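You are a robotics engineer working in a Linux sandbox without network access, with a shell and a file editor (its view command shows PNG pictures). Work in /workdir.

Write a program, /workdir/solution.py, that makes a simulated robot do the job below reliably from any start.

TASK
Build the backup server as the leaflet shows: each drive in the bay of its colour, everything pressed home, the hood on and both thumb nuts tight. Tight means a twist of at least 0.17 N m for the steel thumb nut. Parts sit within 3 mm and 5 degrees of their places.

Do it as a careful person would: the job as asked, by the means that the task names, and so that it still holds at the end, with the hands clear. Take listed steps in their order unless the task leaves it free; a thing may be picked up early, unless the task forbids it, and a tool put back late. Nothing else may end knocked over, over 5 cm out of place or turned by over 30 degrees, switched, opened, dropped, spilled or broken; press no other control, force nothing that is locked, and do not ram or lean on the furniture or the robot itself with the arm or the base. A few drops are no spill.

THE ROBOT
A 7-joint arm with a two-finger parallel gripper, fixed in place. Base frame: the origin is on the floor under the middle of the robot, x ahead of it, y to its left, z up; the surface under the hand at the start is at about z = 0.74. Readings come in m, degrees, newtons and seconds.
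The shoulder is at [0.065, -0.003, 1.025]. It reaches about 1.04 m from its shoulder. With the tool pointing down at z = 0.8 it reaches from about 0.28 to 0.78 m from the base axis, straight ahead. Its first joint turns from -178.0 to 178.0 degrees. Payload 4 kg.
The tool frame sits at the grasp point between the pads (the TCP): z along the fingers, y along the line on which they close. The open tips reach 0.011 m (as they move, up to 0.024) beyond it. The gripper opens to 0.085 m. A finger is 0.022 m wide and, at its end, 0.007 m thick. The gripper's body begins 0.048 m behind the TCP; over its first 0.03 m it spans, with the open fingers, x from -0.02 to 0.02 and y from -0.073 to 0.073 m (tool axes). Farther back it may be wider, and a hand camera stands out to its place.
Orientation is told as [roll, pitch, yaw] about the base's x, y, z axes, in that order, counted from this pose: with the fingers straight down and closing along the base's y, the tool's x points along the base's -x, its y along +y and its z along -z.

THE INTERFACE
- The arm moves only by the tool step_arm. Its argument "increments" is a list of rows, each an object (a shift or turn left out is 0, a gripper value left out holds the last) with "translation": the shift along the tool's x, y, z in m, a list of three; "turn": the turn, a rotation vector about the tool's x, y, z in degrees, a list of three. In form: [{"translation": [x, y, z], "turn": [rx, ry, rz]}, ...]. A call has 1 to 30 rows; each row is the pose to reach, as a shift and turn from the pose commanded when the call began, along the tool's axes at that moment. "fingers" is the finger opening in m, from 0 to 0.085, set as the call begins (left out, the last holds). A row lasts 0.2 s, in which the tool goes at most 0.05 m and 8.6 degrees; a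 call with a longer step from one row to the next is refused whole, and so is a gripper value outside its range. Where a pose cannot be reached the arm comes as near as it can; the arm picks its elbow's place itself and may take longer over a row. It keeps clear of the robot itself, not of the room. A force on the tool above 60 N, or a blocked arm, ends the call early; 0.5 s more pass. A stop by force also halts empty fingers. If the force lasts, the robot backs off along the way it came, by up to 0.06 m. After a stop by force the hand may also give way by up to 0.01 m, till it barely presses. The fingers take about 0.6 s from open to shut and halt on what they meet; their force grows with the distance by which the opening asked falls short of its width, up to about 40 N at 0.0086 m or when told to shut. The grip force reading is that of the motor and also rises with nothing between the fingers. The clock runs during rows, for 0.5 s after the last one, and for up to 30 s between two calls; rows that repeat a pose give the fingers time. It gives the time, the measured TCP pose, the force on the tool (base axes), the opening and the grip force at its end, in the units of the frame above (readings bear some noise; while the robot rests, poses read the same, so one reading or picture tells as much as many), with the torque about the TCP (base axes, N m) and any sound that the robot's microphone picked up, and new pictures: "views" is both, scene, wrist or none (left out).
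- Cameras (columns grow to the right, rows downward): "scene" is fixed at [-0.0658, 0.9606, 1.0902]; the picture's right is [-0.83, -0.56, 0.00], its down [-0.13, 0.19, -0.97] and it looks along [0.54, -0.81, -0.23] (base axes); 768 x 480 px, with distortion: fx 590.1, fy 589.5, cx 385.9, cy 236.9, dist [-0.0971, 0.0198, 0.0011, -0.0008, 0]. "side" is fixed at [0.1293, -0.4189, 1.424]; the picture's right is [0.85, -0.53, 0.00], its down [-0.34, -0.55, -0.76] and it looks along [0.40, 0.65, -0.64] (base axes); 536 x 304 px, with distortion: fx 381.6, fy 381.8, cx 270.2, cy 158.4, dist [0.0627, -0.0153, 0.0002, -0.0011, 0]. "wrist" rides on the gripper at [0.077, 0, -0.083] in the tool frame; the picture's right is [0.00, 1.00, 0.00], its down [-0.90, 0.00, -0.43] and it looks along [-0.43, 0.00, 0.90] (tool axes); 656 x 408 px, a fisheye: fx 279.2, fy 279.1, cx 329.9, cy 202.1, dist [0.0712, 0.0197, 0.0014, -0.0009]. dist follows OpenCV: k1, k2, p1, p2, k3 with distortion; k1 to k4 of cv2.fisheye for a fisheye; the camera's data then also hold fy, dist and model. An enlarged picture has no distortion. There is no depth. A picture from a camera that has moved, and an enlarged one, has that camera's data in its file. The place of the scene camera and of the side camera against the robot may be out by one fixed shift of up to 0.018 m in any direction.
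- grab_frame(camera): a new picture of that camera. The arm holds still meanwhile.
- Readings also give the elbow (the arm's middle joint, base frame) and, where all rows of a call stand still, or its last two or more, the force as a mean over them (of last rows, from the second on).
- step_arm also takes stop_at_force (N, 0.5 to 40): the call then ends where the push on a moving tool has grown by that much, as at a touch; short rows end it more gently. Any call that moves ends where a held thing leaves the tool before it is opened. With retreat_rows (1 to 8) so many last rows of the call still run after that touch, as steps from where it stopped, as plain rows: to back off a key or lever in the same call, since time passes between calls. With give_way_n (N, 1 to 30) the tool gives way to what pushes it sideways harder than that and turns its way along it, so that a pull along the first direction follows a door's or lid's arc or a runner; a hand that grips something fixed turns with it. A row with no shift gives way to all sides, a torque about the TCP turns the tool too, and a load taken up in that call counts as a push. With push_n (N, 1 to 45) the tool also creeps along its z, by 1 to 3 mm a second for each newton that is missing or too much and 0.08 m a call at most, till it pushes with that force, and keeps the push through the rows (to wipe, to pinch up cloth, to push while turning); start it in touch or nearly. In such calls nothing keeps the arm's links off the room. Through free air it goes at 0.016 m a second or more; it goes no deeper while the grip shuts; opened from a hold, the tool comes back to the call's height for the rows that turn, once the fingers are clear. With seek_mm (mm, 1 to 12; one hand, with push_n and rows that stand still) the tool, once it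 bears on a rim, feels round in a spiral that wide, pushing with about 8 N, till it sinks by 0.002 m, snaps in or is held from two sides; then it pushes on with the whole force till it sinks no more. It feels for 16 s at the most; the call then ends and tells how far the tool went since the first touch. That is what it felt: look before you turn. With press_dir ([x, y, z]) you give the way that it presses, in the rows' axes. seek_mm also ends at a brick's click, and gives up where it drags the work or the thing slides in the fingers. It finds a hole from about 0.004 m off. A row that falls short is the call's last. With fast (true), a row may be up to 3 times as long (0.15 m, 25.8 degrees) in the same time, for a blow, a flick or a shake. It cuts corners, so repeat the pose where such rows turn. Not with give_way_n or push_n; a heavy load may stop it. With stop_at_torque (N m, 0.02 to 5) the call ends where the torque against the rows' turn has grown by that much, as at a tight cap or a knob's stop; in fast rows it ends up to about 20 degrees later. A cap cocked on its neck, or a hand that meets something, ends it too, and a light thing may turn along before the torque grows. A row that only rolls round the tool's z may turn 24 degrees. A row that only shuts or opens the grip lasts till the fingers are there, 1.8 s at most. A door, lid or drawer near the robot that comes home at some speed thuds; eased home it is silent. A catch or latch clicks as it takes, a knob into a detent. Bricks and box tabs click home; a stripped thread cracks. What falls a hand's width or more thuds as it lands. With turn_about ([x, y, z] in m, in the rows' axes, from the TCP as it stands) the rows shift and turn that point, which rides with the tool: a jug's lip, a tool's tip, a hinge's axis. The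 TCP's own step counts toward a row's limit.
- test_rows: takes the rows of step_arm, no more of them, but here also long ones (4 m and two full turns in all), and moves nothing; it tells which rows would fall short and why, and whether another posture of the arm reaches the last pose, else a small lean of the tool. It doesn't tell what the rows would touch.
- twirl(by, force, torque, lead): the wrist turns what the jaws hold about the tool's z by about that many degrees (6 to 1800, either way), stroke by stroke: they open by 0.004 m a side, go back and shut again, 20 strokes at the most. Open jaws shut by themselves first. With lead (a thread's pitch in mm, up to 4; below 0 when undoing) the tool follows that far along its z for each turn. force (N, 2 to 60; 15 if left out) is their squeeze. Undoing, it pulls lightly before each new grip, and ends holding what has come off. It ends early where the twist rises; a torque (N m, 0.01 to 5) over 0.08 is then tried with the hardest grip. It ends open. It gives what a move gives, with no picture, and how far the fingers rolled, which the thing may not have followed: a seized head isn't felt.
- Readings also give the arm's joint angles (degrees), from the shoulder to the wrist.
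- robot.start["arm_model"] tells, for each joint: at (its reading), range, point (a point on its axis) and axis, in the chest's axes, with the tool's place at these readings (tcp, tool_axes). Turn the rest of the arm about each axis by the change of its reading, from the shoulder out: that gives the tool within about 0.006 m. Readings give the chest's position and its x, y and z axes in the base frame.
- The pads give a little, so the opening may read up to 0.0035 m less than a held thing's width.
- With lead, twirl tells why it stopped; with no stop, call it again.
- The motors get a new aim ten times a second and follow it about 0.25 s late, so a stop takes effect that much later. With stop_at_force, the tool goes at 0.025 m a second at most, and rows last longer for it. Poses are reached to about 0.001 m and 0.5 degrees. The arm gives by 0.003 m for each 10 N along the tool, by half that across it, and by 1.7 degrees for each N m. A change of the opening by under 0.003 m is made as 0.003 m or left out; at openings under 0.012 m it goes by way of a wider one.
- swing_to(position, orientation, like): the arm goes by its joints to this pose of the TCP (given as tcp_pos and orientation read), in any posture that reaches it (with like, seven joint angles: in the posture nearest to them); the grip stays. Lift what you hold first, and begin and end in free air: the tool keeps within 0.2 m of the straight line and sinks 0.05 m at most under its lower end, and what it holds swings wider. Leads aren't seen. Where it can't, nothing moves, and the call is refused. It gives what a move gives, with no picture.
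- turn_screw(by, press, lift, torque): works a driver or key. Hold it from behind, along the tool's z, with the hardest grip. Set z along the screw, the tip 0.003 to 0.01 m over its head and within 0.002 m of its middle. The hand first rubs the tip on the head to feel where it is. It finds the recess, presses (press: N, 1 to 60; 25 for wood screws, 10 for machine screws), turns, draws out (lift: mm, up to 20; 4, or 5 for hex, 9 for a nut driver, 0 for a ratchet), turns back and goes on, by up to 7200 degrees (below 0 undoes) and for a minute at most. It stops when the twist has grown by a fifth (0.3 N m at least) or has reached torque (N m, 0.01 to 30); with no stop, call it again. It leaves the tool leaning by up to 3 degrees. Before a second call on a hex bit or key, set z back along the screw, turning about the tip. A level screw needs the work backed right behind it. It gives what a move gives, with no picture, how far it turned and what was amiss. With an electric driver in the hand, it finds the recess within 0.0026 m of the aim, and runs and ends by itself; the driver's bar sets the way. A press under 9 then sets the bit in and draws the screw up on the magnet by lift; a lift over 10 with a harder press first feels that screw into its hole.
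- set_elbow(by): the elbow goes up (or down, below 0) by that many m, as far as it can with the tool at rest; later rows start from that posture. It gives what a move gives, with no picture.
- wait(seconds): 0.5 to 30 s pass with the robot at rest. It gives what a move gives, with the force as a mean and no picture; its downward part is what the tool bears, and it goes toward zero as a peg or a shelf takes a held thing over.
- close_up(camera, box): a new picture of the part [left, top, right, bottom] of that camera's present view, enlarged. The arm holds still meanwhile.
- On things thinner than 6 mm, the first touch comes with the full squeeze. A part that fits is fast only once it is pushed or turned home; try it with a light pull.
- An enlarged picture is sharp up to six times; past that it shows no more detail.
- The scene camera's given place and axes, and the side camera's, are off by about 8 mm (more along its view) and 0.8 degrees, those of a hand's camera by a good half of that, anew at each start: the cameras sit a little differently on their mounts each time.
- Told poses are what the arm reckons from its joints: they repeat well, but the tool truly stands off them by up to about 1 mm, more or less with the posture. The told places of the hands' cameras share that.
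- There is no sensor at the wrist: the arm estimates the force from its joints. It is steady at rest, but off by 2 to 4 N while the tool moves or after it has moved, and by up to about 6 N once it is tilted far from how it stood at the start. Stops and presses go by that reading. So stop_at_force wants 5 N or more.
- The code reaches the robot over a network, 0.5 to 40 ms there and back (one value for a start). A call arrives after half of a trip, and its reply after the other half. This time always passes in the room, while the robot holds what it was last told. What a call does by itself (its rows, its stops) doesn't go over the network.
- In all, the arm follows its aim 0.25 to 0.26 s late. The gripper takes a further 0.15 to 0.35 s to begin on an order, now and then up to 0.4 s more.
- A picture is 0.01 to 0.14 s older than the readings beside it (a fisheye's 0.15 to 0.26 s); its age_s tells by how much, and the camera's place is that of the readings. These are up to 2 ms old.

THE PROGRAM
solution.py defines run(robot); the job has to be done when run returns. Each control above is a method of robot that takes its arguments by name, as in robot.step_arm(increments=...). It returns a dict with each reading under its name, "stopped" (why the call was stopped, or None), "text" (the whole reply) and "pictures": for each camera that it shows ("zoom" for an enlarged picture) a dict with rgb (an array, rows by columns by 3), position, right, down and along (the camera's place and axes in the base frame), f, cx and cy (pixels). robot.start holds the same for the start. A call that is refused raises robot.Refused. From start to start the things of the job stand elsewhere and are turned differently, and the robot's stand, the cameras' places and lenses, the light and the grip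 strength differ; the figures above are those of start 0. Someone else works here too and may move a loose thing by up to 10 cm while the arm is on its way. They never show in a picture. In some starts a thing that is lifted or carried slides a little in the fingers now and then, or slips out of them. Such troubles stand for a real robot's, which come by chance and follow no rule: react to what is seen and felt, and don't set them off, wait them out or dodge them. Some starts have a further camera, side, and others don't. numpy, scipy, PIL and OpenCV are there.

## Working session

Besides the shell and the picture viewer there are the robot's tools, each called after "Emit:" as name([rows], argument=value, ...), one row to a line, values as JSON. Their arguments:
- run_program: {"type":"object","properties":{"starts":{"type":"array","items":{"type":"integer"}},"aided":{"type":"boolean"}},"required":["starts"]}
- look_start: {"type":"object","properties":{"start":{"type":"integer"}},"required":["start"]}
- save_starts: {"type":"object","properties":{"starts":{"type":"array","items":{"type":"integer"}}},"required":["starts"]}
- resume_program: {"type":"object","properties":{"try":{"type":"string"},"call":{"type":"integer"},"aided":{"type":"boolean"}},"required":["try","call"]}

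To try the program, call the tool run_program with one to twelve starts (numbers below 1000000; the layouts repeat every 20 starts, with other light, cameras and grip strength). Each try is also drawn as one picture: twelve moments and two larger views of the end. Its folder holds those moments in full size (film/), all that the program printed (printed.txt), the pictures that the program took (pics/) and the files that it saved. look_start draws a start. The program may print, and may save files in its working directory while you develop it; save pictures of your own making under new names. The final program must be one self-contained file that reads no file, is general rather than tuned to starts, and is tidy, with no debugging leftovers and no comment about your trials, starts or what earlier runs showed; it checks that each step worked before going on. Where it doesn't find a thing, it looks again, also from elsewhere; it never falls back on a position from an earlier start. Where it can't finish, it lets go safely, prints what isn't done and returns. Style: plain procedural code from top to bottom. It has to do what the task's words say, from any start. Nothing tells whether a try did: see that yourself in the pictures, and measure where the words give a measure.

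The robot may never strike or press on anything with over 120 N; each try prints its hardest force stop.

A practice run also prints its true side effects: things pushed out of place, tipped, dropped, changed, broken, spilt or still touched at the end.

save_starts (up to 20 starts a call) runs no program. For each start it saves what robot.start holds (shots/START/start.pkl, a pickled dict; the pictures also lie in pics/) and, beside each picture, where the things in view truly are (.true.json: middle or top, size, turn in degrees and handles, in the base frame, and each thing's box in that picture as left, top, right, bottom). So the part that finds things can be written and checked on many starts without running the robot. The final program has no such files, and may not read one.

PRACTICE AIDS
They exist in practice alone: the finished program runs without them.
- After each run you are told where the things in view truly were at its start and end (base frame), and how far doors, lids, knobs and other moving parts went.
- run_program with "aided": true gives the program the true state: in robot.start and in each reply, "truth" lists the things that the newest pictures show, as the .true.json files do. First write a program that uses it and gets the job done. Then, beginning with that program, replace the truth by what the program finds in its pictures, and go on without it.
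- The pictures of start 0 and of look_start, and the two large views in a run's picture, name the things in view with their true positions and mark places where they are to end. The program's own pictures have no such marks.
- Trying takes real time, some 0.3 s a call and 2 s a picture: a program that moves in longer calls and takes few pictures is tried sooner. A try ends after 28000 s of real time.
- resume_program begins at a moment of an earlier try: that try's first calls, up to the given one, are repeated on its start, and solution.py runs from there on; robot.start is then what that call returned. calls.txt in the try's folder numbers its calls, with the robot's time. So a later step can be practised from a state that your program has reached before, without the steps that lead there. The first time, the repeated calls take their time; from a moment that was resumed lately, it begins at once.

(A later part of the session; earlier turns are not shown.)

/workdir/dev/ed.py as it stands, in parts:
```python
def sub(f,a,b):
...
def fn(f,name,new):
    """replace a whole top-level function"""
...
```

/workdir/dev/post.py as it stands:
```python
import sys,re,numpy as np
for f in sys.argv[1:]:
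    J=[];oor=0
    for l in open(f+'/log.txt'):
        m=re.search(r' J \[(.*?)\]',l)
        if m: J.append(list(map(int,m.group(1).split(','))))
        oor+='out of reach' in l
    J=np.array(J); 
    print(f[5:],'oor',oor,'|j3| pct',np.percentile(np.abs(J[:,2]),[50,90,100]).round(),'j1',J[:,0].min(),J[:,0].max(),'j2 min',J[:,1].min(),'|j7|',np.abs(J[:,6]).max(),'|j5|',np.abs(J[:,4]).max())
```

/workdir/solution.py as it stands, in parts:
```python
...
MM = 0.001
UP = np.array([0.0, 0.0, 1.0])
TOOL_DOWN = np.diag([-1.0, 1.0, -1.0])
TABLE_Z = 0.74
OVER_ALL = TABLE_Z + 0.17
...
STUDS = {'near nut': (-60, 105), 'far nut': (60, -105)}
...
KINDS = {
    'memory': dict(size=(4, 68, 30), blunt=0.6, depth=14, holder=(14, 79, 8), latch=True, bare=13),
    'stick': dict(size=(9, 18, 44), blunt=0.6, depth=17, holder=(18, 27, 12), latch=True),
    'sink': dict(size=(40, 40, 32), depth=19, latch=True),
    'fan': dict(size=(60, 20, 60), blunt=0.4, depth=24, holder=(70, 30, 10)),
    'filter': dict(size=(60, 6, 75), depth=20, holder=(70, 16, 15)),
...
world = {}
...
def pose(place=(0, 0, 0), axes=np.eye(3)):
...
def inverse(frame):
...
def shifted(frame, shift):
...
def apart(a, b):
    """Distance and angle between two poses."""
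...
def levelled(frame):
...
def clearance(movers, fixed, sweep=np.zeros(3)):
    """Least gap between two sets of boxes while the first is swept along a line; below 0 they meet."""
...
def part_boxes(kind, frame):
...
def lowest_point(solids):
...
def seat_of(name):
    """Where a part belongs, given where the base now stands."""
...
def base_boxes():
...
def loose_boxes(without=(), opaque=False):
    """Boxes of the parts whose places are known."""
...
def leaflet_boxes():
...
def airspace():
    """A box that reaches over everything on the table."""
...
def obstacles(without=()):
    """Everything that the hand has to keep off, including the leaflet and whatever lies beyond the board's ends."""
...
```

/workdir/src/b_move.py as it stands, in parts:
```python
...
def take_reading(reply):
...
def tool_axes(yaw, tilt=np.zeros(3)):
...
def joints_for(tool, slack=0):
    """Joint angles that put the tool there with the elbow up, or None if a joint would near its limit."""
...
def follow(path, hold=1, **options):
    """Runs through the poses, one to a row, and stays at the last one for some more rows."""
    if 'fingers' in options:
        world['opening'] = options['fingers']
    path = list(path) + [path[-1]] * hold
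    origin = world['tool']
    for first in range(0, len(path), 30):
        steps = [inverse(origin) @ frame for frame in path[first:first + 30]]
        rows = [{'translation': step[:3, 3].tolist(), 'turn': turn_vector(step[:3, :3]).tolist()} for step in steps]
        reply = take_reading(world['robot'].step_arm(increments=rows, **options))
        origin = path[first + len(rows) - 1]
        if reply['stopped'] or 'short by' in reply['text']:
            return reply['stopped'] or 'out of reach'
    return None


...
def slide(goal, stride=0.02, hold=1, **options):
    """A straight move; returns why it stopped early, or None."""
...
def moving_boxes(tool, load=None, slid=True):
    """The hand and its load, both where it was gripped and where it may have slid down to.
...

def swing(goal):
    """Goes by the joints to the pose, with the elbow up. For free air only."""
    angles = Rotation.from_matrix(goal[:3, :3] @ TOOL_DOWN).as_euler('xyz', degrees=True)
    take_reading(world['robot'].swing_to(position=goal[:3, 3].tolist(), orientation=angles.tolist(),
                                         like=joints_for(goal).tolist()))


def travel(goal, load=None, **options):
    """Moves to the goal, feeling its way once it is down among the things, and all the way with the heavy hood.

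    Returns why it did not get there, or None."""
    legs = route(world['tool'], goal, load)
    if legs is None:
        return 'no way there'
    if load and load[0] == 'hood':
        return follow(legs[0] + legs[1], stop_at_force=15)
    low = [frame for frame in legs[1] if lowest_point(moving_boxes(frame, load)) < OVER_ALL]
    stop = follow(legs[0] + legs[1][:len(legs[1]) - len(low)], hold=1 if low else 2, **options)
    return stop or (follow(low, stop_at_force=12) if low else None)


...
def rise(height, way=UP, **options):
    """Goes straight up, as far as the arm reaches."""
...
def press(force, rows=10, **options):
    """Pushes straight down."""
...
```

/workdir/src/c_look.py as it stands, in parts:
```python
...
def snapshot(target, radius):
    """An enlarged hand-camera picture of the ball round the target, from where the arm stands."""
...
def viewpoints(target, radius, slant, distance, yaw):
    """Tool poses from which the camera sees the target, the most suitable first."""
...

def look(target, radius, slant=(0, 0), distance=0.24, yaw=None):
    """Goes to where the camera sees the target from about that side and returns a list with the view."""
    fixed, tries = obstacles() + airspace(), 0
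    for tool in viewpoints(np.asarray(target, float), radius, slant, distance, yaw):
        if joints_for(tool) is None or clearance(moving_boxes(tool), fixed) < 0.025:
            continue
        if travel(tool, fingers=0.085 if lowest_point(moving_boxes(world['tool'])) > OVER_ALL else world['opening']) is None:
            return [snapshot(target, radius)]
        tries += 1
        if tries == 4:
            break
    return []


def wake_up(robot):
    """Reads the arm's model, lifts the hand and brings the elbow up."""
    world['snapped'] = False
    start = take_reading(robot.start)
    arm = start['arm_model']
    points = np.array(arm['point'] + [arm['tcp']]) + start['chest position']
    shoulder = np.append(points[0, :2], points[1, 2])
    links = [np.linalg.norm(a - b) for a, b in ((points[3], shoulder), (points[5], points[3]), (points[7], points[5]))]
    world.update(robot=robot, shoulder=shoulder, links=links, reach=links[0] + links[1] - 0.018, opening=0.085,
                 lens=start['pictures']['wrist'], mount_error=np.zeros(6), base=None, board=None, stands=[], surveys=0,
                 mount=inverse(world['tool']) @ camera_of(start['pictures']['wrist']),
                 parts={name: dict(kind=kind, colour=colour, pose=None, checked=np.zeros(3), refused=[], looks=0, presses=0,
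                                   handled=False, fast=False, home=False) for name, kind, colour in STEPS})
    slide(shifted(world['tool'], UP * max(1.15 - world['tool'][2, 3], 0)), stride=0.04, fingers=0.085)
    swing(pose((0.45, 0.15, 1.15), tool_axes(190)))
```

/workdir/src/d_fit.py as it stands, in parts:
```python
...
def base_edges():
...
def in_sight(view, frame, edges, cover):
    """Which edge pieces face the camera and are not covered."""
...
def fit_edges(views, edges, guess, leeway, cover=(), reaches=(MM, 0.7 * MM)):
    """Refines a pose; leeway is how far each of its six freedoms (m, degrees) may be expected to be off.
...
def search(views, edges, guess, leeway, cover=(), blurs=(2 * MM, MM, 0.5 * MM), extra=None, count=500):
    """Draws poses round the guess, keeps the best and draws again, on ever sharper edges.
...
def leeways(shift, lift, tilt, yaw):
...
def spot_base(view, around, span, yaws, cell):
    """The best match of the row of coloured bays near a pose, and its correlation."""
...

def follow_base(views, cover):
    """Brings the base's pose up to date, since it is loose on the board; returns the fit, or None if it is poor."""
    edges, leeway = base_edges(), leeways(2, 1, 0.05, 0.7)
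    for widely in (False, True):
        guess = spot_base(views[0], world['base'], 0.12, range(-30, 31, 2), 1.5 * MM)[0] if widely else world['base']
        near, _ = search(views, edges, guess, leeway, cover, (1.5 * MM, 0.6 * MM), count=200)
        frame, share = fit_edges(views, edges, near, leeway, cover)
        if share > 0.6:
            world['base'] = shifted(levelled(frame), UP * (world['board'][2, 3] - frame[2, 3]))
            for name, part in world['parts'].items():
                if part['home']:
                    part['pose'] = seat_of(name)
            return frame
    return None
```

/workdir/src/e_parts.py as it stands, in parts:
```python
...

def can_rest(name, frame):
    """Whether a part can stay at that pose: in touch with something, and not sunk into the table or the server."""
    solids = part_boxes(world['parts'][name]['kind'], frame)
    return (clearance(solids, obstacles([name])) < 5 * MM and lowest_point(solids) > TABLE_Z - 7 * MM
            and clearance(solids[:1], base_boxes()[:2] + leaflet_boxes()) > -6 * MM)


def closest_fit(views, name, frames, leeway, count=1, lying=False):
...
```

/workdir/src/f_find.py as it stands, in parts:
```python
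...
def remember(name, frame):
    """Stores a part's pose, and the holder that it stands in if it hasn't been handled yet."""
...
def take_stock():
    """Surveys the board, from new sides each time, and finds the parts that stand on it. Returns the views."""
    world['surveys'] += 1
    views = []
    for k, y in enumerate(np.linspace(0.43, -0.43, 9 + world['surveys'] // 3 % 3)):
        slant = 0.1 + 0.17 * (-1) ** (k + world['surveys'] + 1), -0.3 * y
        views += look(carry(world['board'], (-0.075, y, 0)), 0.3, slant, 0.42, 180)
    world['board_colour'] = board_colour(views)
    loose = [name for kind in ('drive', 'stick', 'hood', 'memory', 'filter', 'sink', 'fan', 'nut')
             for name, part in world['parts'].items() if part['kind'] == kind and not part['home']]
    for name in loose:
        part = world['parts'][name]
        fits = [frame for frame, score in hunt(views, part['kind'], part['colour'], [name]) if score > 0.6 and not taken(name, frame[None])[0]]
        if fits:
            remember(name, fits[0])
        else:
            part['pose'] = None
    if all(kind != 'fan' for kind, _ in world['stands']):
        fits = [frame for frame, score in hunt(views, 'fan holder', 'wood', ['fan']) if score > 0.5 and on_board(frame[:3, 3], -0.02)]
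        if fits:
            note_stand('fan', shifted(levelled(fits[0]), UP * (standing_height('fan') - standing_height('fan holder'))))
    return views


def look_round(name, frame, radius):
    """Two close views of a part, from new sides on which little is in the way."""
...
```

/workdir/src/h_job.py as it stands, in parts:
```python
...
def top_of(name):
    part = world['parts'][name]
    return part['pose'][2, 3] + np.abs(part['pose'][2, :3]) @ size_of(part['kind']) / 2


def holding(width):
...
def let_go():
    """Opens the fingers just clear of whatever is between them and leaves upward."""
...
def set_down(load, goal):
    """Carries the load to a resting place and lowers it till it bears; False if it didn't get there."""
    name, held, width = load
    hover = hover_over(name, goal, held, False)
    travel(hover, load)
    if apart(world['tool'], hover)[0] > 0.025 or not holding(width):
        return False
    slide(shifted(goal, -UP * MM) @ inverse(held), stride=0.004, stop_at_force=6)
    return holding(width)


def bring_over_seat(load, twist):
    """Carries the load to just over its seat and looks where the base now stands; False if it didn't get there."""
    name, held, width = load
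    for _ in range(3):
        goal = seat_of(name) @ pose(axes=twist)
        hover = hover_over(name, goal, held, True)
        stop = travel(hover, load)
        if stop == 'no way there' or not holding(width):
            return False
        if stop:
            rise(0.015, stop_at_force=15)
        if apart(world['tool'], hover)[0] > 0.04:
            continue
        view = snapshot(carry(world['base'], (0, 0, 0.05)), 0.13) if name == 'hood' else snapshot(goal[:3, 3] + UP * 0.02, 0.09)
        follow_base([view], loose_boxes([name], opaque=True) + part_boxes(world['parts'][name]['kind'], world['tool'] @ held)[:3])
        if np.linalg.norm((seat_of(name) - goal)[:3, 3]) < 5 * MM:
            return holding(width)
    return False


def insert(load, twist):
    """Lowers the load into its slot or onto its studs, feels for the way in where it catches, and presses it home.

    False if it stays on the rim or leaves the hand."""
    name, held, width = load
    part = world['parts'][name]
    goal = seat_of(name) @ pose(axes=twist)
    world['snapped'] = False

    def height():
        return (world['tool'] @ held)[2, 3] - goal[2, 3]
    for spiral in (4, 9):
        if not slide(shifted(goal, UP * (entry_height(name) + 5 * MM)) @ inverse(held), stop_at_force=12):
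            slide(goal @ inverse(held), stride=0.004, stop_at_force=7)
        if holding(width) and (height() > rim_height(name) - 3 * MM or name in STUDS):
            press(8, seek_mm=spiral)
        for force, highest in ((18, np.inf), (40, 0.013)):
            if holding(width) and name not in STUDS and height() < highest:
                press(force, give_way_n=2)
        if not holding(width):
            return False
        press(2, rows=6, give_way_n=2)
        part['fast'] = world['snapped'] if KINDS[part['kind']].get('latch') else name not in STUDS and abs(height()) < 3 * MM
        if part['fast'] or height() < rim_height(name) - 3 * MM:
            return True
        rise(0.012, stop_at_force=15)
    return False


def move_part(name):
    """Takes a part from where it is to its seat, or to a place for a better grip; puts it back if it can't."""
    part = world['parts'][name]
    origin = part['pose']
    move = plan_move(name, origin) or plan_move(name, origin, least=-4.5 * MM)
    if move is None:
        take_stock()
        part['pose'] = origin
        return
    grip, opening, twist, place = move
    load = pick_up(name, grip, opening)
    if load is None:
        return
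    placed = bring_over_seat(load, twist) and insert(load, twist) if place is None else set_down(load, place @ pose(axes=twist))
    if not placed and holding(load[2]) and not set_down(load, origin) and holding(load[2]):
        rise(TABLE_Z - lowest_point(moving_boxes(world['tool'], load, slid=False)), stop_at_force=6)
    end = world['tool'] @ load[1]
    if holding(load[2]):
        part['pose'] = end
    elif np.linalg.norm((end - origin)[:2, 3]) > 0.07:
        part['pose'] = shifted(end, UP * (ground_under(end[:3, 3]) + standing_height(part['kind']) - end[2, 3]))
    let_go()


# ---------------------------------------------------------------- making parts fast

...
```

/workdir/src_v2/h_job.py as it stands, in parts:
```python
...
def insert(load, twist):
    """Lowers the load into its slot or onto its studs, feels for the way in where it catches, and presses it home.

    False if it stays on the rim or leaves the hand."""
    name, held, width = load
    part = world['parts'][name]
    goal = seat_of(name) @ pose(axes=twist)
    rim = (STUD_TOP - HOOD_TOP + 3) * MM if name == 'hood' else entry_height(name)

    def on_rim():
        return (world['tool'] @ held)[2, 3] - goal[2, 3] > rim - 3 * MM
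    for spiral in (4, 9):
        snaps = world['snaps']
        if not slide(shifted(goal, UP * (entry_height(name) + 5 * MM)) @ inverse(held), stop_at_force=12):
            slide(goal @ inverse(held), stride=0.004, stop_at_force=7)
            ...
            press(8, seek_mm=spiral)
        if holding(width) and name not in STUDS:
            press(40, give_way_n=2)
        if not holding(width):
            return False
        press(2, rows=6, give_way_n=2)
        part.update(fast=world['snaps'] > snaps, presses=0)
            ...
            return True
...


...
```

```bash
cd /workdir; cp -r src src_v3; cat > /tmp/e1.py <<'EOF'
exec(open('/workdir/dev/ed.py').read())
# A
fn('d_fit.py','follow_base','''
def follow_base(views, cover):
    """Brings the base's pose up to date, since it is loose on the board; returns the fit, or None if too little shows."""
    edges, leeway = base_edges(), leeways(2, 1, 0.05, 0.7)

    def shown(frame):
        return sum(in_sight(view, frame, edges, cover).sum() for view in views) >= 45
    for widely in (False, True) if shown(world['base']) else ():
        guess = spot_base(views[0], world['base'], 0.12, range(-30, 31, 2), 1.5 * MM)[0] if widely else world['base']
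        near, _ = search(views, edges, guess, leeway, cover, (1.5 * MM, 0.6 * MM), count=200)
        frame, share = fit_edges(views, edges, near, leeway, cover)
        if share > 0.6 and shown(frame):
            world['base'] = shifted(levelled(frame), UP * (world['board'][2, 3] - frame[2, 3]))
            for name, part in world['parts'].items():
                if part['home']:
                    part['pose'] = seat_of(name)
            return frame
    return None
''')
sub('h_job.py','''end[2, 3]))
    let_go()
''','''end[2, 3]))
    let_go()
    if place is None and not placed:
        follow_base(look_round(name, seat_of(name), 0.14), loose_boxes(opaque=True))
''')
# B
sub('h_job.py','''    slide(shifted(goal, -UP * MM) @ inverse(held), stride=0.004, stop_at_force=6)
    return holding(width)
''','''    down = shifted(goal, -UP * MM) @ inverse(held)
    for force in (6, 8, 10):
        if holding(width) and apart(world['tool'], down)[0] > 4 * MM:
            slide(down, stride=0.004, stop_at_force=force)
    return holding(width)
''')
# C
sub('h_job.py','''        return (world['tool'] @ held)[2, 3] - goal[2, 3]
    for spiral''','''        return (world['tool'] @ held)[2, 3] - goal[2, 3]

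    def is_fast():
        return world['snapped'] if KINDS[part['kind']].get('latch') else name not in STUDS and abs(height()) < 3 * MM
    for spiral''')
sub('h_job.py','''        for force, highest in ((18, np.inf), (40, 0.013)):
            if holding(width) and name not in STUDS and height() < highest:
                press(force, give_way_n=2)
''','''        if holding(width) and name not in STUDS:
            press(18, give_way_n=2)
        if holding(width) and name not in STUDS and height() < 0.013 and not is_fast():
            press(40, give_way_n=2)
''')
sub('h_job.py','''        part['fast'] = world['snapped'] if KINDS[part['kind']].get('latch') else name not in STUDS and abs(height()) < 3 * MM
''','''        part['fast'] = is_fast()
''')
# D
sub('b_move.py','''        reply = take_reading(world['robot'].step_arm(increments=rows, **options))
''','''        try:
            reply = take_reading(world['robot'].step_arm(increments=rows, **options))
        except world['robot'].Refused:
            return 'refused'
''')
s=open('/workdir/src/b_move.py').read()
a=s.index('def swing(goal):'); b=s.index('def travel(')
s=s[:a]+s[b:]
s+='''

def go_home():
    """Goes to free air over the table and there, by the joints, to the posture with the elbow up."""
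    home = pose((0.45, 0.15, 1.15), tool_axes(190))
    if world['base'] is None or travel(home):
        rise(max(home[2, 3] - world['tool'][2, 3], 0))
    angles = Rotation.from_matrix(home[:3, :3] @ TOOL_DOWN).as_euler('xyz', degrees=True)
    try:
        take_reading(world['robot'].swing_to(position=home[:3, 3].tolist(), orientation=angles.tolist(), like=joints_for(home).tolist()))
    except world['robot'].Refused:
        travel(home)
'''
open('/workdir/src/b_move.py','w').write(s)
fn('c_look.py','look','''
def look(target, radius, slant=(0, 0), distance=0.24, yaw=None):
    """Goes to where the camera sees the target from about that side and returns a list with the view."""
    if abs(world['reading']['joint angles'][2]) > 50:
        go_home()
    fixed = obstacles() + airspace()
    places = (tool for tool in viewpoints(np.asarray(target, float), radius, slant, distance, yaw)
              if joints_for(tool) is not None and clearance(moving_boxes(tool), fixed) > 0.025)
    for attempt, tool in zip(range(6), places):
        if attempt == 2:
            go_home()
        if travel(tool, fingers=0.085 if lowest_point(moving_boxes(world['tool'])) > OVER_ALL else world['opening']) is None:
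            return [snapshot(target, radius)]
    return []
''')
sub('c_look.py','''    slide(shifted(world['tool'], UP * max(1.15 - world['tool'][2, 3], 0)), stride=0.04, fingers=0.085)
    swing(pose((0.45, 0.15, 1.15), tool_axes(190)))
''','''    go_home()
''')
# E
sub('f_find.py','''            remember(name, fits[0])
        else:
            part['pose'] = None
''','''            remember(name, fits[0])
''')
sub('f_find.py','''    part = world['parts'][name]
    views = take_stock()
''','''    part = world['parts'][name]
    part['pose'] = None
    views = take_stock()
''')
# F
fn('e_parts.py','can_rest','''
def can_rest(name, frame):
    """Whether a part can stay at that pose: in touch with something, and not sunk into the table or the server."""
    solids = part_boxes(world['parts'][name]['kind'], frame)
    return (clearance(solids, obstacles([name])) < 5 * MM and lowest_point(solids) > TABLE_Z - 7 * MM
            and clearance(solids[:1], base_boxes()[:2] + leaflet_boxes()) > -6 * MM and (name != 'hood' or frame[2, 2] > 0.85))
''')
EOF
python /tmp/e1.py && ./build.sh && python -m pyflakes solution.py 2>/dev/null | head; python -c "import ast;ast.parse(open('/workdir/solution.py').read())"; python tab.py 2>/dev/null | head -30
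```

```text
== start 0 [0.2645, 0.3763, 1.0043] [0.0, 0.0, 0.0] ['scene', 'wrist', 'side'] [-0.07  0.96  1.09] [-0.0001, 0.0001, 1.0248] [60.0, 18.6, -1.7, 91.9, 0.6, 69.5, 118.1]
  base [0.51 0.23 0.  ] -90.0 0.798
    blue(35,-274,798|-90) blue work board(-50,0,753|-90) boot stick(-110,-335,770|-90) clear server hood(20,283,825|-90) cooling fan(-128,-12,778|-86) dust filter(-110,-265,785|-90) green(35,-180,798|-90) heat sink(-93,307,764|-14) memory(-125,220,763|-90) memory(-175,220,763|-90) orange(35,-368,798|-90) red(35,-227,798|-90) server base(0,0,823|-90) nut(-116,46,755|-66) nut(-48,-263,755|-135) yellow(35,-321,798|-90)
== start 1 [0.4557, -0.0638, 1.0621] [0.0, 0.0, 0.0] ['scene', 'wrist', 'side'] [ 0.02 -0.55  1.11] [0.0001, -0.0001, 1.0248] [118.4, -45.2, 78.7, 90.5, 44.6, 97.6, 143.3]
  base [0.61 0.13 0.  ] -90.0 0.798
    blue(35,-274,798|-90) blue work board(-50,0,753|-90) boot stick(-110,-335,770|-90) clear server hood(20,283,825|-90) cooling fan(-46,-216,778|-34) dust filter(-110,-265,785|-90) green(35,-180,798|-90) heat sink(-104,334,764|-64) memory(-125,220,763|-90) memory(-175,220,763|-90) orange(35,-368,798|-90) red(35,-227,798|-90) server base(0,0,823|-90) nut(-226,-20,749|-41) nut(-168,-95,755|100) yellow(35,-321,798|-90)
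== start 2 [0.4353, -0.1467, 1.0612] [0.0, 0.0, -0.1] ['scene', 'wrist', 'side'] [-0.18 -0.7   1.27] [-0.0001, -0.0001, 1.0248] [-2.8, 13.4, 24.1, 89.3, -5.5, 78.6, -152.6]
  base [0.56 0.28 0.  ] -90.0 0.798
    blue(35,-274,798|-90) boot stick(-110,-335,770|-90) clear server hood(20,283,825|-90) cooling fan(-161,-148,778|4) dust filter(-110,-265,785|-90) duster green(35,-180,798|-90) heat sink(-140,330,764|-90) memory(-125,220,763|-90) memory(-175,220,763|-90) orange(35,-368,798|-90) red(35,-227,798|-90) nut(-213,88,755|28) nut(-45,-228,755|37) yellow(35,-321,798|-90)
== start 3 [0.3955, 0.1593, 1.0525] [-0.1, 0.0, -0.1] ['scene', 'wrist', 'side'] [ 0.16 -0.54  1.15] [-0.0001, -0.0, 1.0248] [-9.8, 13.3, -43.8, 94.1, 9.5, 76.4, 144.5]
  base [0.56 0.23 0.  ] -90.0 0.798
    blue(35,-274,798|-90) blue work board(-50,0,753|-90) boot stick(-110,-335,770|-90) clear server hood(55,316,825|-175) cooling fan(-158,-108,778|36) dust filter(-110,-265,785|-90) green(35,-180,798|-90) heat sink(-133,294,764|-101) memory(-125,220,763|-90) memory(-175,220,763|-90) orange(35,-368,798|-90) red(35,-227,798|-90) server base(0,0,823|-90) nut(-230,135,747|-170) nut(-114,-29,755|-43) yellow(35,-321,798|-90)
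== start 4 [0.4522, 0.0825, 1.0643] [0.0, 0.0, 0.0] ['scene', 'wrist', 'side'] [ 0.16 -0.52  1.11] [-0.0, -0.0, 1.0249] [-32.3, 24.3, -65.5, 87.1, 22.2, 82.8, 145.9]
  base [0.56 0.28 0.  ] -90.0 0.798
    blue(35,-274,798|-90) blue work board(-50,0,753|-90) boot stick(-110,-335,770|-90) clear server hood(20,283,825|-90) cooling fan(-171,-108,778|161) dust filter(-110,-265,785|-90) green(35,-180,798|-90) heat sink(-104,323,764|-101) memory(-125,220,763|-90) memory(-175,220,763|-90) orange(35,-368,798|-90) red(35,-227,798|-90) server base(0,0,823|-90) nut(-228,254,747|-25) nut(-53,-219,755|44) yellow(35,-321,798|-90)
== start 5 [0.3288, 0.3367, 1.109] [0.1, 0.0, 0.0] ['scene', 'wrist', 'side'] [ 0.09 -0.73  1.37] [0.0001, -0.0001, 1.0248] [58.6, 15.9, 10.4, 76.2, -2.9, 88.1, 131.5]
  base [0.56 0.33 0.  ] -90.0 0.798
    blue(35,-274,798|-90) blue work board(-50,0,753|-90) boot stick(-110,-335,770|-90) clear server hood(20,283,825|-90) cooling fan(-55,-162,778|83) dust filter(-110,-265,785|-90) green(35,-180,798|-90) heat sink(-137,120,764|75) memory(-125,220,763|-90) memory(-175,220,763|-90) orange(35,-368,798|-90) red(35,-227,798|-90) server base(0,0,823|-90) nut(-225,-53,749|149) nut(-149,-82,755|38) yellow(35,-321,798|-90)
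== start 6 [0.4598, -0.0067, 1.0973] [0.1, 0.0, -0.1] ['scene', 'wrist', 'side'] [-0.01  0.96  1.15] [-0.0001, 0.0, 1.0248] [-47.4, 26.0, -72.7, 82.0, 24.8, 89.7, 156.3]
  base [0.61 0.23 0.  ] -90.0 0.798
    blue(35,-274,798|-90) blue work board(-50,0,753|-90) boot stick(-110,-335,770|-90) clear server hood(-26,308,825|88) cooling fan(-150,-137,778|164) dust filter(-110,-265,785|-90) green(35,-180,798|-90) heat sink(-140,330,764|-90) memory(-125,220,763|-90) memory(-175,220,763|-90) orange(35,-368,798|-90) red(35,-227,798|-90) server base(0,0,823|-90) nut(-226,-43,749|154) nut(-168,-1,755|-80) yellow(35,-321,798|-90)
== start 7 [0.4554, 0.0646, 1.1019] [0.0, 0.0, 0.1] ['scene', 'wrist', 'side'] [-0.05 -0.4   1.18] [0.0001, 0.0001, 1.0247] [-33.0, 21.6, -62.3, 81.3, 19.1, 88.4, 152.0]
  base [0.51 0.28 0.  ] -90.0 0.798
    blue(35,-274,798|-90) blue work board(-50,0,753|-90) boot stick(-110,-335,770|-90) clear server hood(20,283,825|-90) cooling fan(-171,-183,778|28) dust filter(-110,-265,785|-90) green(35,-180,798|-90) heat sink(-118,304,764|50) memory(-125,220,763|-90) memory(-175,220,763|-90) orange(35,-368,798|-90) red(35,-227,798|-90) server base(0,0,823|-90) nut(-198,-5,755|158) nut(-177,-112,755|-143) yellow(35,-321,798|-90)
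== start 8 [0.2115, 0.4082, 1.0438] [0.0, -0.1, -0.1] ['scene', 'wrist', 'side'] [-0.04 -0.78  1.38] [-0.0001, 0.0001, 1.0248] [67.7, 18.0, -2.5, 85.3, 0.9, 76.7, 109.6]
  base [0.56 0.23 0.  ] -90.0 0.798
    blue(35,-274,798|-90) boot stick(-110,-335,770|-90) clear server hood(20,283,825|-90) cooling fan(-174,-48,778|-154) dust filter(-110,-265,785|-90) green(35,-180,798|-90) heat sink(-119,291,764|12) memory(-125,220,763|-90) memory(-175,220,763|-90) orange(35,-368,798|-90) red(35,-227,798|-90) nut(-202,302,755|-109) nut(-54,-159,755|-42) yellow(35,-321,798|-90)
== start 9 [0.2256, 0.4005, 1.0871] [0.0, 0.0, 0.0] ['scene', 'wrist', 'side'] [ 0.03 -0.4   1.12] [0.0002, 0.0001, 1.025] [65.4, 16.7, -2.7, 79.0, 0.8, 84.3, 111.9]
  base [0.71 0.28 0.  ] -90.0 0.798
    blue(35,-274,798|-90) boot stick(-110,-335,770|-90) clear server hood(30,330,825|-175) cooling fan(-127,-108,778|-163) dust filter(-110,-265,785|-90) green(35,-180,798|-90) heat sink(-140,330,764|-90) memory(-125,220,763|-90) memory(-175,220,763|-90) orange(35,-368,798|-90) red(35,-227,798|-90) nut(-190,12,755|51) nut(-60,-229,755|-36) yellow(35,-321,798|-90)
```

Emit:
run_program(starts=[89,87,97,98,99,81,83,86], aided=true)

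```text
start 89: the program ran to its end; ended at 1445 s after 478 calls; force stops 0; side effects: none; picture: runs/025_start89/film.png
truly, at the start (base frame, m): cooling fan middle [0.583, 0.172, 0.778], turned -163.0 degrees; dust filter middle [0.6, 0.015, 0.785], turned -90.0 degrees; clear server hood middle [0.74, 0.61, 0.825], turned -175.0 degrees; memory module middle [0.585, 0.5, 0.763], turned -90.0 degrees; memory module middle [0.535, 0.5, 0.763], turned -90.0 degrees; heat sink middle [0.57, 0.61, 0.764], turned -90.0 degrees; boot stick middle [0.6, -0.055, 0.77], turned -90.0 degrees; red disk drive middle [0.745, 0.053, 0.798], turned -90.0 degrees; orange disk drive middle [0.745, -0.088, 0.798], turned -90.0 degrees; yellow disk drive middle [0.745, -0.041, 0.798], turned -90.0 degrees; green disk drive middle [0.745, 0.1, 0.798], turned -90.0 degrees; blue disk drive middle [0.745, 0.006, 0.798], turned -90.0 degrees; steel thumb nut middle [0.52, 0.292, 0.755], turned 51.0 degrees; steel thumb nut middle [0.65, 0.051, 0.755], turned -36.0 degrees
truly, at the end (base frame, m): cooling fan middle [0.743, 0.205, 0.808], turned -85.0 degrees; dust filter middle [0.746, 0.175, 0.816], turned -85.0 degrees; clear server hood middle [0.719, 0.274, 0.839], turned -85.0 degrees; memory module middle [0.684, 0.323, 0.793], turned -86.0 degrees; memory module middle [0.657, 0.321, 0.793], turned -85.0 degrees; heat sink middle [0.677, 0.24, 0.794], turned -85.0 degrees; boot stick middle [0.677, 0.18, 0.8], turned -84.0 degrees; red disk drive middle [0.739, 0.374, 0.828], turned -85.0 degrees; orange disk drive middle [0.742, 0.341, 0.828], turned -85.0 degrees; yellow disk drive middle [0.745, 0.308, 0.828], turned -85.0 degrees; green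 disk drive middle [0.747, 0.275, 0.828], turned -85.0 degrees; blue disk drive middle [0.75, 0.242, 0.828], turned -85.0 degrees; steel thumb nut middle [0.789, 0.173, 0.896], turned 60.0 degrees; steel thumb nut middle [0.65, 0.374, 0.896], turned 16.0 degrees; server base middle [0.719, 0.274, 0.823], turned -85.0 degrees; server leaflet middle [0.972, 0.243, 0.873], turned -89.0 degrees
The server is built.

start 87: the program ran to its end; ended at 1437 s after 455 calls; force stops 0; side effects: none; picture: runs/025_start87/film.png
truly, at the start (base frame, m): cooling fan middle [0.339, 0.097, 0.778], turned 28.0 degrees; dust filter middle [0.4, 0.015, 0.785], turned -90.0 degrees; clear server hood middle [0.53, 0.563, 0.825], turned -90.0 degrees; memory module middle [0.385, 0.5, 0.763], turned -90.0 degrees; memory module middle [0.335, 0.5, 0.763], turned -90.0 degrees; heat sink middle [0.392, 0.584, 0.764], turned 50.0 degrees; boot stick middle [0.4, -0.055, 0.77], turned -90.0 degrees; red disk drive middle [0.545, 0.053, 0.798], turned -90.0 degrees; orange disk drive middle [0.545, -0.088, 0.798], turned -90.0 degrees; yellow disk drive middle [0.545, -0.041, 0.798], turned -90.0 degrees; green disk drive middle [0.545, 0.1, 0.798], turned -90.0 degrees; blue disk drive middle [0.545, 0.006, 0.798], turned -90.0 degrees; steel thumb nut middle [0.312, 0.275, 0.755], turned 158.0 degrees; steel thumb nut middle [0.333, 0.168, 0.755], turned -143.0 degrees; duster middle [0.677, -0.242, 0.756], its own corners [[0.803, -0.163, 0.741], [0.716, -0.222, 0.74], [0.614, -0.309, 0.741], [0.74, -0.278, 0.758]], 27% lying open
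truly, at the end (base frame, m): cooling fan middle [0.528, 0.21, 0.808], turned 89.0 degrees; dust filter middle [0.528, 0.179, 0.816], turned -90.0 degrees; clear server hood middle [0.51, 0.28, 0.839], turned -90.0 degrees; memory module middle [0.452, 0.332, 0.793], turned -90.0 degrees; memory module middle [0.479, 0.332, 0.793], turned -89.0 degrees; heat sink middle [0.465, 0.25, 0.794], turned 90.0 degrees; boot stick middle [0.46, 0.19, 0.8], turned -90.0 degrees; red disk drive middle [0.538, 0.378, 0.828], turned -90.0 degrees; orange disk drive middle [0.538, 0.345, 0.828], turned -90.0 degrees; yellow disk drive middle [0.538, 0.312, 0.828], turned -90.0 degrees; green disk drive middle [0.538, 0.279, 0.828], turned -90.0 degrees; blue disk drive middle [0.538, 0.246, 0.828], turned -90.0 degrees; steel thumb nut middle [0.571, 0.174, 0.896], turned 140.0 degrees; steel thumb nut middle [0.449, 0.386, 0.896], turned -161.0 degrees; server base middle [0.51, 0.28, 0.823], turned -90.0 degrees; server leaflet middle [0.774, 0.276, 0.873], turned -101.0 degrees
The server is built.

start 97: the program ran to its end; ended at 1430 s after 543 calls; force stops 0; side effects: bs nut0 on the floor; picture: runs/025_start97/film.png
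truly, at the start (base frame, m): cooling fan middle [0.52, 0.067, 0.778], turned 171.0 degrees; dust filter middle [0.45, 0.015, 0.785], turned -90.0 degrees; clear server hood middle [0.58, 0.563, 0.825], turned -90.0 degrees; memory module middle [0.435, 0.5, 0.763], turned -90.0 degrees; memory module middle [0.385, 0.5, 0.763], turned -90.0 degrees; heat sink middle [0.421, 0.424, 0.764], turned 137.0 degrees; boot stick middle [0.45, -0.055, 0.77], turned -90.0 degrees; red disk drive middle [0.595, 0.053, 0.798], turned -90.0 degrees; orange disk drive middle [0.595, -0.088, 0.798], turned -90.0 degrees; yellow disk drive middle [0.595, -0.041, 0.798], turned -90.0 degrees; green disk drive middle [0.595, 0.1, 0.798], turned -90.0 degrees; blue disk drive middle [0.595, 0.006, 0.798], turned -90.0 degrees; steel thumb nut middle [0.335, 0.274, 0.749], turned -50.0 degrees; steel thumb nut middle [0.388, 0.161, 0.755], turned -132.0 degrees
truly, at the end (base frame, m): cooling fan middle [0.578, 0.21, 0.808], turned -90.0 degrees; dust filter middle [0.578, 0.179, 0.816], turned -91.0 degrees; clear server hood middle [0.56, 0.28, 0.839], turned -90.0 degrees; memory module middle [0.502, 0.332, 0.793], turned -89.0 degrees; memory module middle [0.529, 0.332, 0.793], turned -90.0 degrees; heat sink middle [0.515, 0.25, 0.794], turned 90.0 degrees; boot stick middle [0.51, 0.19, 0.8], turned -89.0 degrees; red disk drive middle [0.588, 0.378, 0.828], turned -90.0 degrees; orange disk drive middle [0.588, 0.345, 0.828], turned -90.0 degrees; yellow disk drive middle [0.588, 0.312, 0.828], turned -90.0 degrees; green disk drive middle [0.588, 0.279, 0.828], turned -90.0 degrees; blue disk drive middle [0.588, 0.246, 0.828], turned -90.0 degrees; steel thumb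 nut middle [0.697, 1.191, 0.007], turned 122.0 degrees; steel thumb nut middle [0.499, 0.386, 0.896], turned -153.0 degrees; blue work board middle [0.51, 0.28, 0.753], turned -90.0 degrees; server base middle [0.56, 0.28, 0.823], turned -90.0 degrees
Not done: far nut.

start 98: the program ran to its end; ended at 1342 s after 430 calls; force stops 0; side effects: none; picture: runs/025_start98/film.png
truly, at the start (base frame, m): cooling fan middle [0.515, 0.127, 0.778], turned -123.0 degrees; dust filter middle [0.55, -0.035, 0.785], turned -90.0 degrees; clear server hood middle [0.68, 0.513, 0.825], turned -90.0 degrees; memory module middle [0.535, 0.45, 0.763], turned -90.0 degrees; memory module middle [0.485, 0.45, 0.763], turned -90.0 degrees; heat sink middle [0.537, 0.543, 0.764], turned -124.0 degrees; boot stick middle [0.55, -0.105, 0.77], turned -90.0 degrees; red disk drive middle [0.695, 0.003, 0.798], turned -90.0 degrees; orange disk drive middle [0.695, -0.138, 0.798], turned -90.0 degrees; yellow disk drive middle [0.695, -0.091, 0.798], turned -90.0 degrees; green disk drive middle [0.695, 0.05, 0.798], turned -90.0 degrees; blue disk drive middle [0.695, -0.044, 0.798], turned -90.0 degrees; steel thumb nut middle [0.475, 0.229, 0.755], turned -137.0 degrees; steel thumb nut middle [0.535, 0.237, 0.755], turned 176.0 degrees; blue work board middle [0.61, 0.23, 0.753], turned -90.0 degrees; server base middle [0.66, 0.23, 0.823], turned -90.0 degrees
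truly, at the end (base frame, m): cooling fan middle [0.678, 0.16, 0.808], turned -90.0 degrees; dust filter middle [0.678, 0.129, 0.816], turned -90.0 degrees; clear server hood middle [0.66, 0.23, 0.839], turned -90.0 degrees; memory module middle [0.629, 0.282, 0.793], turned -90.0 degrees; memory module middle [0.602, 0.282, 0.793], turned -90.0 degrees; heat sink middle [0.615, 0.2, 0.794], turned 90.0 degrees; boot stick middle [0.61, 0.14, 0.8], turned -90.0 degrees; red disk drive middle [0.688, 0.328, 0.828], turned -90.0 degrees; orange disk drive middle [0.688, 0.295, 0.828], turned -90.0 degrees; yellow disk drive middle [0.688, 0.262, 0.828], turned -90.0 degrees; green disk drive middle [0.688, 0.229, 0.828], turned -90.0 degrees; blue disk drive middle [0.688, 0.196, 0.828], turned -90.0 degrees; steel thumb nut middle [0.721, 0.124, 0.896], turned -160.0 degrees; steel thumb nut middle [0.599, 0.336, 0.896], turned 109.0 degrees; server base middle [0.66, 0.23, 0.823], turned -90.0 degrees; server leaflet middle [0.891, 0.271, 0.873], turned -87.0 degrees
The server is built.

start 99: the program ran to its end; ended at 1310 s after 412 calls; force stops 0; side effects: none; picture: runs/025_start99/film.png
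truly, at the start (base frame, m): cooling fan middle [0.463, 0.239, 0.778], turned -100.0 degrees; dust filter middle [0.5, 0.065, 0.785], turned -90.0 degrees; clear server hood middle [0.63, 0.613, 0.825], turned -90.0 degrees; memory module middle [0.485, 0.55, 0.763], turned -90.0 degrees; memory module middle [0.435, 0.55, 0.763], turned -90.0 degrees; heat sink middle [0.47, 0.66, 0.764], turned -90.0 degrees; boot stick middle [0.5, -0.005, 0.77], turned -90.0 degrees; red disk drive middle [0.645, 0.103, 0.798], turned -90.0 degrees; orange disk drive middle [0.645, -0.038, 0.798], turned -90.0 degrees; yellow disk drive middle [0.645, 0.009, 0.798], turned -90.0 degrees; green disk drive middle [0.645, 0.15, 0.798], turned -90.0 degrees; blue disk drive middle [0.645, 0.056, 0.798], turned -90.0 degrees; steel thumb nut middle [0.495, 0.385, 0.755], turned -79.0 degrees; steel thumb nut middle [0.535, 0.159, 0.755], turned 179.0 degrees
truly, at the end (base frame, m): cooling fan middle [0.628, 0.26, 0.808], turned -90.0 degrees; dust filter middle [0.628, 0.229, 0.816], turned -90.0 degrees; clear server hood middle [0.61, 0.33, 0.839], turned -89.0 degrees; memory module middle [0.578, 0.382, 0.793], turned -90.0 degrees; memory module middle [0.551, 0.382, 0.793], turned -89.0 degrees; heat sink middle [0.565, 0.3, 0.794], turned -90.0 degrees; boot stick middle [0.56, 0.24, 0.8], turned -89.0 degrees; red disk drive middle [0.637, 0.428, 0.828], turned -90.0 degrees; orange disk drive middle [0.637, 0.395, 0.828], turned -90.0 degrees; yellow disk drive middle [0.637, 0.362, 0.828], turned -90.0 degrees; green disk drive middle [0.638, 0.329, 0.828], turned -90.0 degrees; blue disk drive middle [0.638, 0.296, 0.828], turned -90.0 degrees; steel thumb nut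 middle [0.548, 0.436, 0.896], turned -119.0 degrees; steel thumb nut middle [0.671, 0.224, 0.896], turned -162.0 degrees; server leaflet middle [0.843, 0.238, 0.873], turned -93.0 degrees; server base middle [0.61, 0.33, 0.823], turned -90.0 degrees
The server is built.

start 81: the program ran to its end; ended at 1443 s after 466 calls; force stops 0; side effects: none; picture: runs/025_start81/film.png
truly, at the start (base frame, m): cooling fan middle [0.564, -0.086, 0.778], turned -34.0 degrees; dust filter middle [0.5, -0.135, 0.785], turned -90.0 degrees; clear server hood middle [0.63, 0.413, 0.825], turned -90.0 degrees; memory module middle [0.485, 0.35, 0.763], turned -90.0 degrees; memory module middle [0.435, 0.35, 0.763], turned -90.0 degrees; heat sink middle [0.506, 0.464, 0.764], turned -64.0 degrees; boot stick middle [0.5, -0.205, 0.77], turned -90.0 degrees; red disk drive middle [0.645, -0.097, 0.798], turned -90.0 degrees; orange disk drive middle [0.645, -0.238, 0.798], turned -90.0 degrees; yellow disk drive middle [0.645, -0.191, 0.798], turned -90.0 degrees; green disk drive middle [0.645, -0.05, 0.798], turned -90.0 degrees; blue disk drive middle [0.645, -0.144, 0.798], turned -90.0 degrees; steel thumb nut middle [0.384, 0.11, 0.749], turned -41.0 degrees; steel thumb nut middle [0.442, 0.035, 0.755], turned 100.0 degrees
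truly, at the end (base frame, m): cooling fan middle [0.627, 0.06, 0.808], turned -91.0 degrees; dust filter middle [0.626, 0.029, 0.816], turned -90.0 degrees; clear server hood middle [0.61, 0.13, 0.839], turned -91.0 degrees; memory module middle [0.552, 0.182, 0.793], turned -90.0 degrees; memory module middle [0.579, 0.182, 0.793], turned -90.0 degrees; heat sink middle [0.565, 0.1, 0.794], turned -90.0 degrees; boot stick middle [0.559, 0.04, 0.8], turned -91.0 degrees; red disk drive middle [0.638, 0.228, 0.828], turned -90.0 degrees; orange disk drive middle [0.638, 0.195, 0.828], turned -91.0 degrees; yellow disk drive middle [0.638, 0.162, 0.828], turned -91.0 degrees; green disk drive middle [0.638, 0.129, 0.828], turned -90.0 degrees; blue disk drive middle [0.638, 0.096, 0.828], turned -90.0 degrees; steel thumb nut middle [0.67, 0.023, 0.896], turned -79.0 degrees; steel thumb nut middle [0.549, 0.236, 0.896], turned 71.0 degrees; server base middle [0.61, 0.13, 0.823], turned -90.0 degrees; server leaflet middle [0.873, 0.158, 0.873], turned -88.0 degrees
The server is built.

start 83: the program ran to its end; ended at 1294 s after 412 calls; force stops 0; side effects: none; picture: runs/025_start83/film.png
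truly, at the start (base frame, m): cooling fan middle [0.402, 0.122, 0.778], turned 36.0 degrees; dust filter middle [0.45, -0.035, 0.785], turned -90.0 degrees; clear server hood middle [0.615, 0.546, 0.825], turned -175.0 degrees; memory module middle [0.435, 0.45, 0.763], turned -90.0 degrees; memory module middle [0.385, 0.45, 0.763], turned -90.0 degrees; heat sink middle [0.427, 0.524, 0.764], turned -101.0 degrees; boot stick middle [0.45, -0.105, 0.77], turned -90.0 degrees; red disk drive middle [0.595, 0.003, 0.798], turned -90.0 degrees; orange disk drive middle [0.595, -0.138, 0.798], turned -90.0 degrees; yellow disk drive middle [0.595, -0.091, 0.798], turned -90.0 degrees; green disk drive middle [0.595, 0.05, 0.798], turned -90.0 degrees; blue disk drive middle [0.595, -0.044, 0.798], turned -90.0 degrees; steel thumb nut middle [0.33, 0.365, 0.747], turned -170.0 degrees; steel thumb nut middle [0.446, 0.201, 0.755], turned -43.0 degrees; server base middle [0.56, 0.23, 0.823], turned -90.0 degrees; blue work board middle [0.51, 0.23, 0.753], turned -90.0 degrees
truly, at the end (base frame, m): cooling fan middle [0.578, 0.16, 0.808], turned 90.0 degrees; dust filter middle [0.578, 0.129, 0.816], turned -90.0 degrees; clear server hood middle [0.56, 0.23, 0.839], turned -90.0 degrees; memory module middle [0.502, 0.282, 0.793], turned -90.0 degrees; memory module middle [0.529, 0.282, 0.793], turned -90.0 degrees; heat sink middle [0.515, 0.2, 0.794], turned -90.0 degrees; boot stick middle [0.51, 0.14, 0.8], turned -89.0 degrees; red disk drive middle [0.588, 0.328, 0.828], turned -91.0 degrees; orange disk drive middle [0.588, 0.295, 0.828], turned -90.0 degrees; yellow disk drive middle [0.588, 0.262, 0.828], turned -90.0 degrees; green disk drive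 middle [0.588, 0.229, 0.828], turned -91.0 degrees; blue disk drive middle [0.588, 0.196, 0.828], turned -90.0 degrees; steel thumb nut middle [0.499, 0.336, 0.896], turned 177.0 degrees; steel thumb nut middle [0.621, 0.124, 0.896], turned -104.0 degrees; server leaflet middle [0.816, 0.193, 0.873], turned -97.0 degrees; server base middle [0.56, 0.23, 0.823], turned -90.0 degrees
The server is built.

start 86: the program ran to its end; ended at 1448 s after 457 calls; force stops 0; side effects: none; picture: runs/025_start86/film.png
truly, at the start (base frame, m): cooling fan middle [0.46, 0.093, 0.778], turned 164.0 degrees; dust filter middle [0.5, -0.035, 0.785], turned -90.0 degrees; clear server hood middle [0.584, 0.538, 0.825], turned 88.0 degrees; memory module middle [0.485, 0.45, 0.763], turned -90.0 degrees; memory module middle [0.435, 0.45, 0.763], turned -90.0 degrees; heat sink middle [0.47, 0.56, 0.764], turned -90.0 degrees; boot stick middle [0.5, -0.105, 0.77], turned -90.0 degrees; red disk drive middle [0.645, 0.003, 0.798], turned -90.0 degrees; orange disk drive middle [0.645, -0.138, 0.798], turned -90.0 degrees; yellow disk drive middle [0.645, -0.091, 0.798], turned -90.0 degrees; green disk drive middle [0.645, 0.05, 0.798], turned -90.0 degrees; blue disk drive middle [0.645, -0.044, 0.798], turned -90.0 degrees; steel thumb nut middle [0.384, 0.187, 0.749], turned 154.0 degrees; steel thumb nut middle [0.442, 0.229, 0.755], turned -80.0 degrees; server base middle [0.61, 0.23, 0.823], turned -90.0 degrees; blue work board middle [0.56, 0.23, 0.753], turned -90.0 degrees
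truly, at the end (base frame, m): cooling fan middle [0.628, 0.16, 0.808], turned 90.0 degrees; dust filter middle [0.628, 0.129, 0.816], turned -90.0 degrees; clear server hood middle [0.61, 0.23, 0.839], turned 90.0 degrees; memory module middle [0.553, 0.282, 0.793], turned -90.0 degrees; memory module middle [0.58, 0.282, 0.793], turned -90.0 degrees; heat sink middle [0.565, 0.2, 0.794], turned -90.0 degrees; boot stick middle [0.56, 0.14, 0.8], turned -90.0 degrees; red disk drive middle [0.639, 0.328, 0.828], turned -90.0 degrees; orange disk drive middle [0.639, 0.295, 0.828], turned -90.0 degrees; yellow disk drive middle [0.638, 0.262, 0.828], turned -90.0 degrees; green disk drive middle [0.638, 0.229, 0.828], turned -90.0 degrees; blue disk drive middle [0.638, 0.196, 0.828], turned -90.0 degrees; steel thumb nut middle [0.671, 0.124, 0.896], turned 140.0 degrees; steel thumb nut middle [0.55, 0.336, 0.896], turned -119.0 degrees; server leaflet middle [0.874, 0.229, 0.873], turned -78.0 degrees; server base middle [0.61, 0.23, 0.823], turned -90.0 degrees
The server is built.
```

```bash
cd /workdir; python dev/sum.py runs/025_start*; python dev/post.py runs/025_start* | tail -10
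```

```text
## runs/025_start81
  boot sti: R1./1 P9 !still !pick@94 R.91/1 P9 I* h-0.4
  fan: R.97/1 P20 I h-0.5 press* h-0.2
  blue dri: R1./1 P15 SLIP@218 !bring@218 R.80/4(53/50) P70 !still !pick@232 R.98/1(50/50) P70 I* h-0.2
  orange d: R1./1 P15 SLIP@317 !pick@319 R1./1 P15 I* h-0.5
## runs/025_start83
## runs/025_start86
  near mem: R1./1 P68via R1./1 P4 I* h-0.4
  near nut: R.98/1 P23 !still !pick@362 R.37/46 S R.94/1 P23 I h6.0 T h0.6
## runs/025_start87
  fan: R1./1 P20 I h-0.3 press* h-0.3
  filter: R1./1 P6 SLIP@185 !bring@185 R1./1 P6 I* h-0.5
  blue dri: R1./1 P15 I h1.0 press* h0.9
  near nut: R.94/1 P23 I R.89/1 T h0.0
## runs/025_start89
  yellow d: R1./1 P15 FORCE@251 I* h-0.1
  red driv: R1./1 P15 FORCE@300 I* h0.1
  hood: R.97/2 P16 I* h2.2 press* h1.7
  far nut: R.94/1 P23 I h6.1 !T h5.5 !T R.97/1(1/0) !T h1.4 !T h0.5 P23 FORCE@451 !pick@453 h1.6 !T h0.8 T h-1.6
## runs/025_start97
  hood: R1./1 P16 I h0.2 press* h0.2
  far nut: R.95/1(14/14) P23 SLIP@392 !bring@392 R.39/235 S R.50/423 R.45/221 R.38/297 R.56/333 R.49/330 R.36/233 S R.52/425 R.50/274 R.58/426 R.56/427 R.64/425 R.39/216 R.35/229 S R.53/473 R.58/427 R.49/425 R.47/615 R.36/639 R.40/251 FAILED@542
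## runs/025_start98
  near mem: R1./1 P4 I* h3.3[1,0,3|0/3] press* h-0.2
  heat sin: R.96/1 P40via R.80/1 P40 I* h0.0
  red driv: R1./1 P15 FORCE@327 I* h-0.1
## runs/025_start99
  far memo: R1./1 P4 I* h2.7[1,-1,2|0/2] press* h-0.7
025_start81 oor 0 |j3| pct [ 9. 34. 58.] j1 -58 73 j2 min -10 |j7| 171 |j5| 95
025_start83 oor 0 |j3| pct [10. 35. 63.] j1 -70 79 j2 min -21 |j7| 172 |j5| 54
025_start86 oor 0 |j3| pct [ 9. 29. 65.] j1 -52 78 j2 min -12 |j7| 165 |j5| 41
025_start87 oor 0 |j3| pct [ 11.  24. 119.] j1 -118 155 j2 min -28 |j7| 174 |j5| 88
025_start89 oor 0 |j3| pct [ 6. 22. 78.] j1 -44 65 j2 min 4 |j7| 157 |j5| 30
025_start97 oor 0 |j3| pct [10. 30. 67.] j1 -59 80 j2 min -22 |j7| 166 |j5| 47
025_start98 oor 0 |j3| pct [10. 31. 41.] j1 -47 69 j2 min -3 |j7| 163 |j5| 42
025_start99 oor 0 |j3| pct [ 7. 25. 40.] j1 -36 80 j2 min -9 |j7| 162 |j5| 47
```

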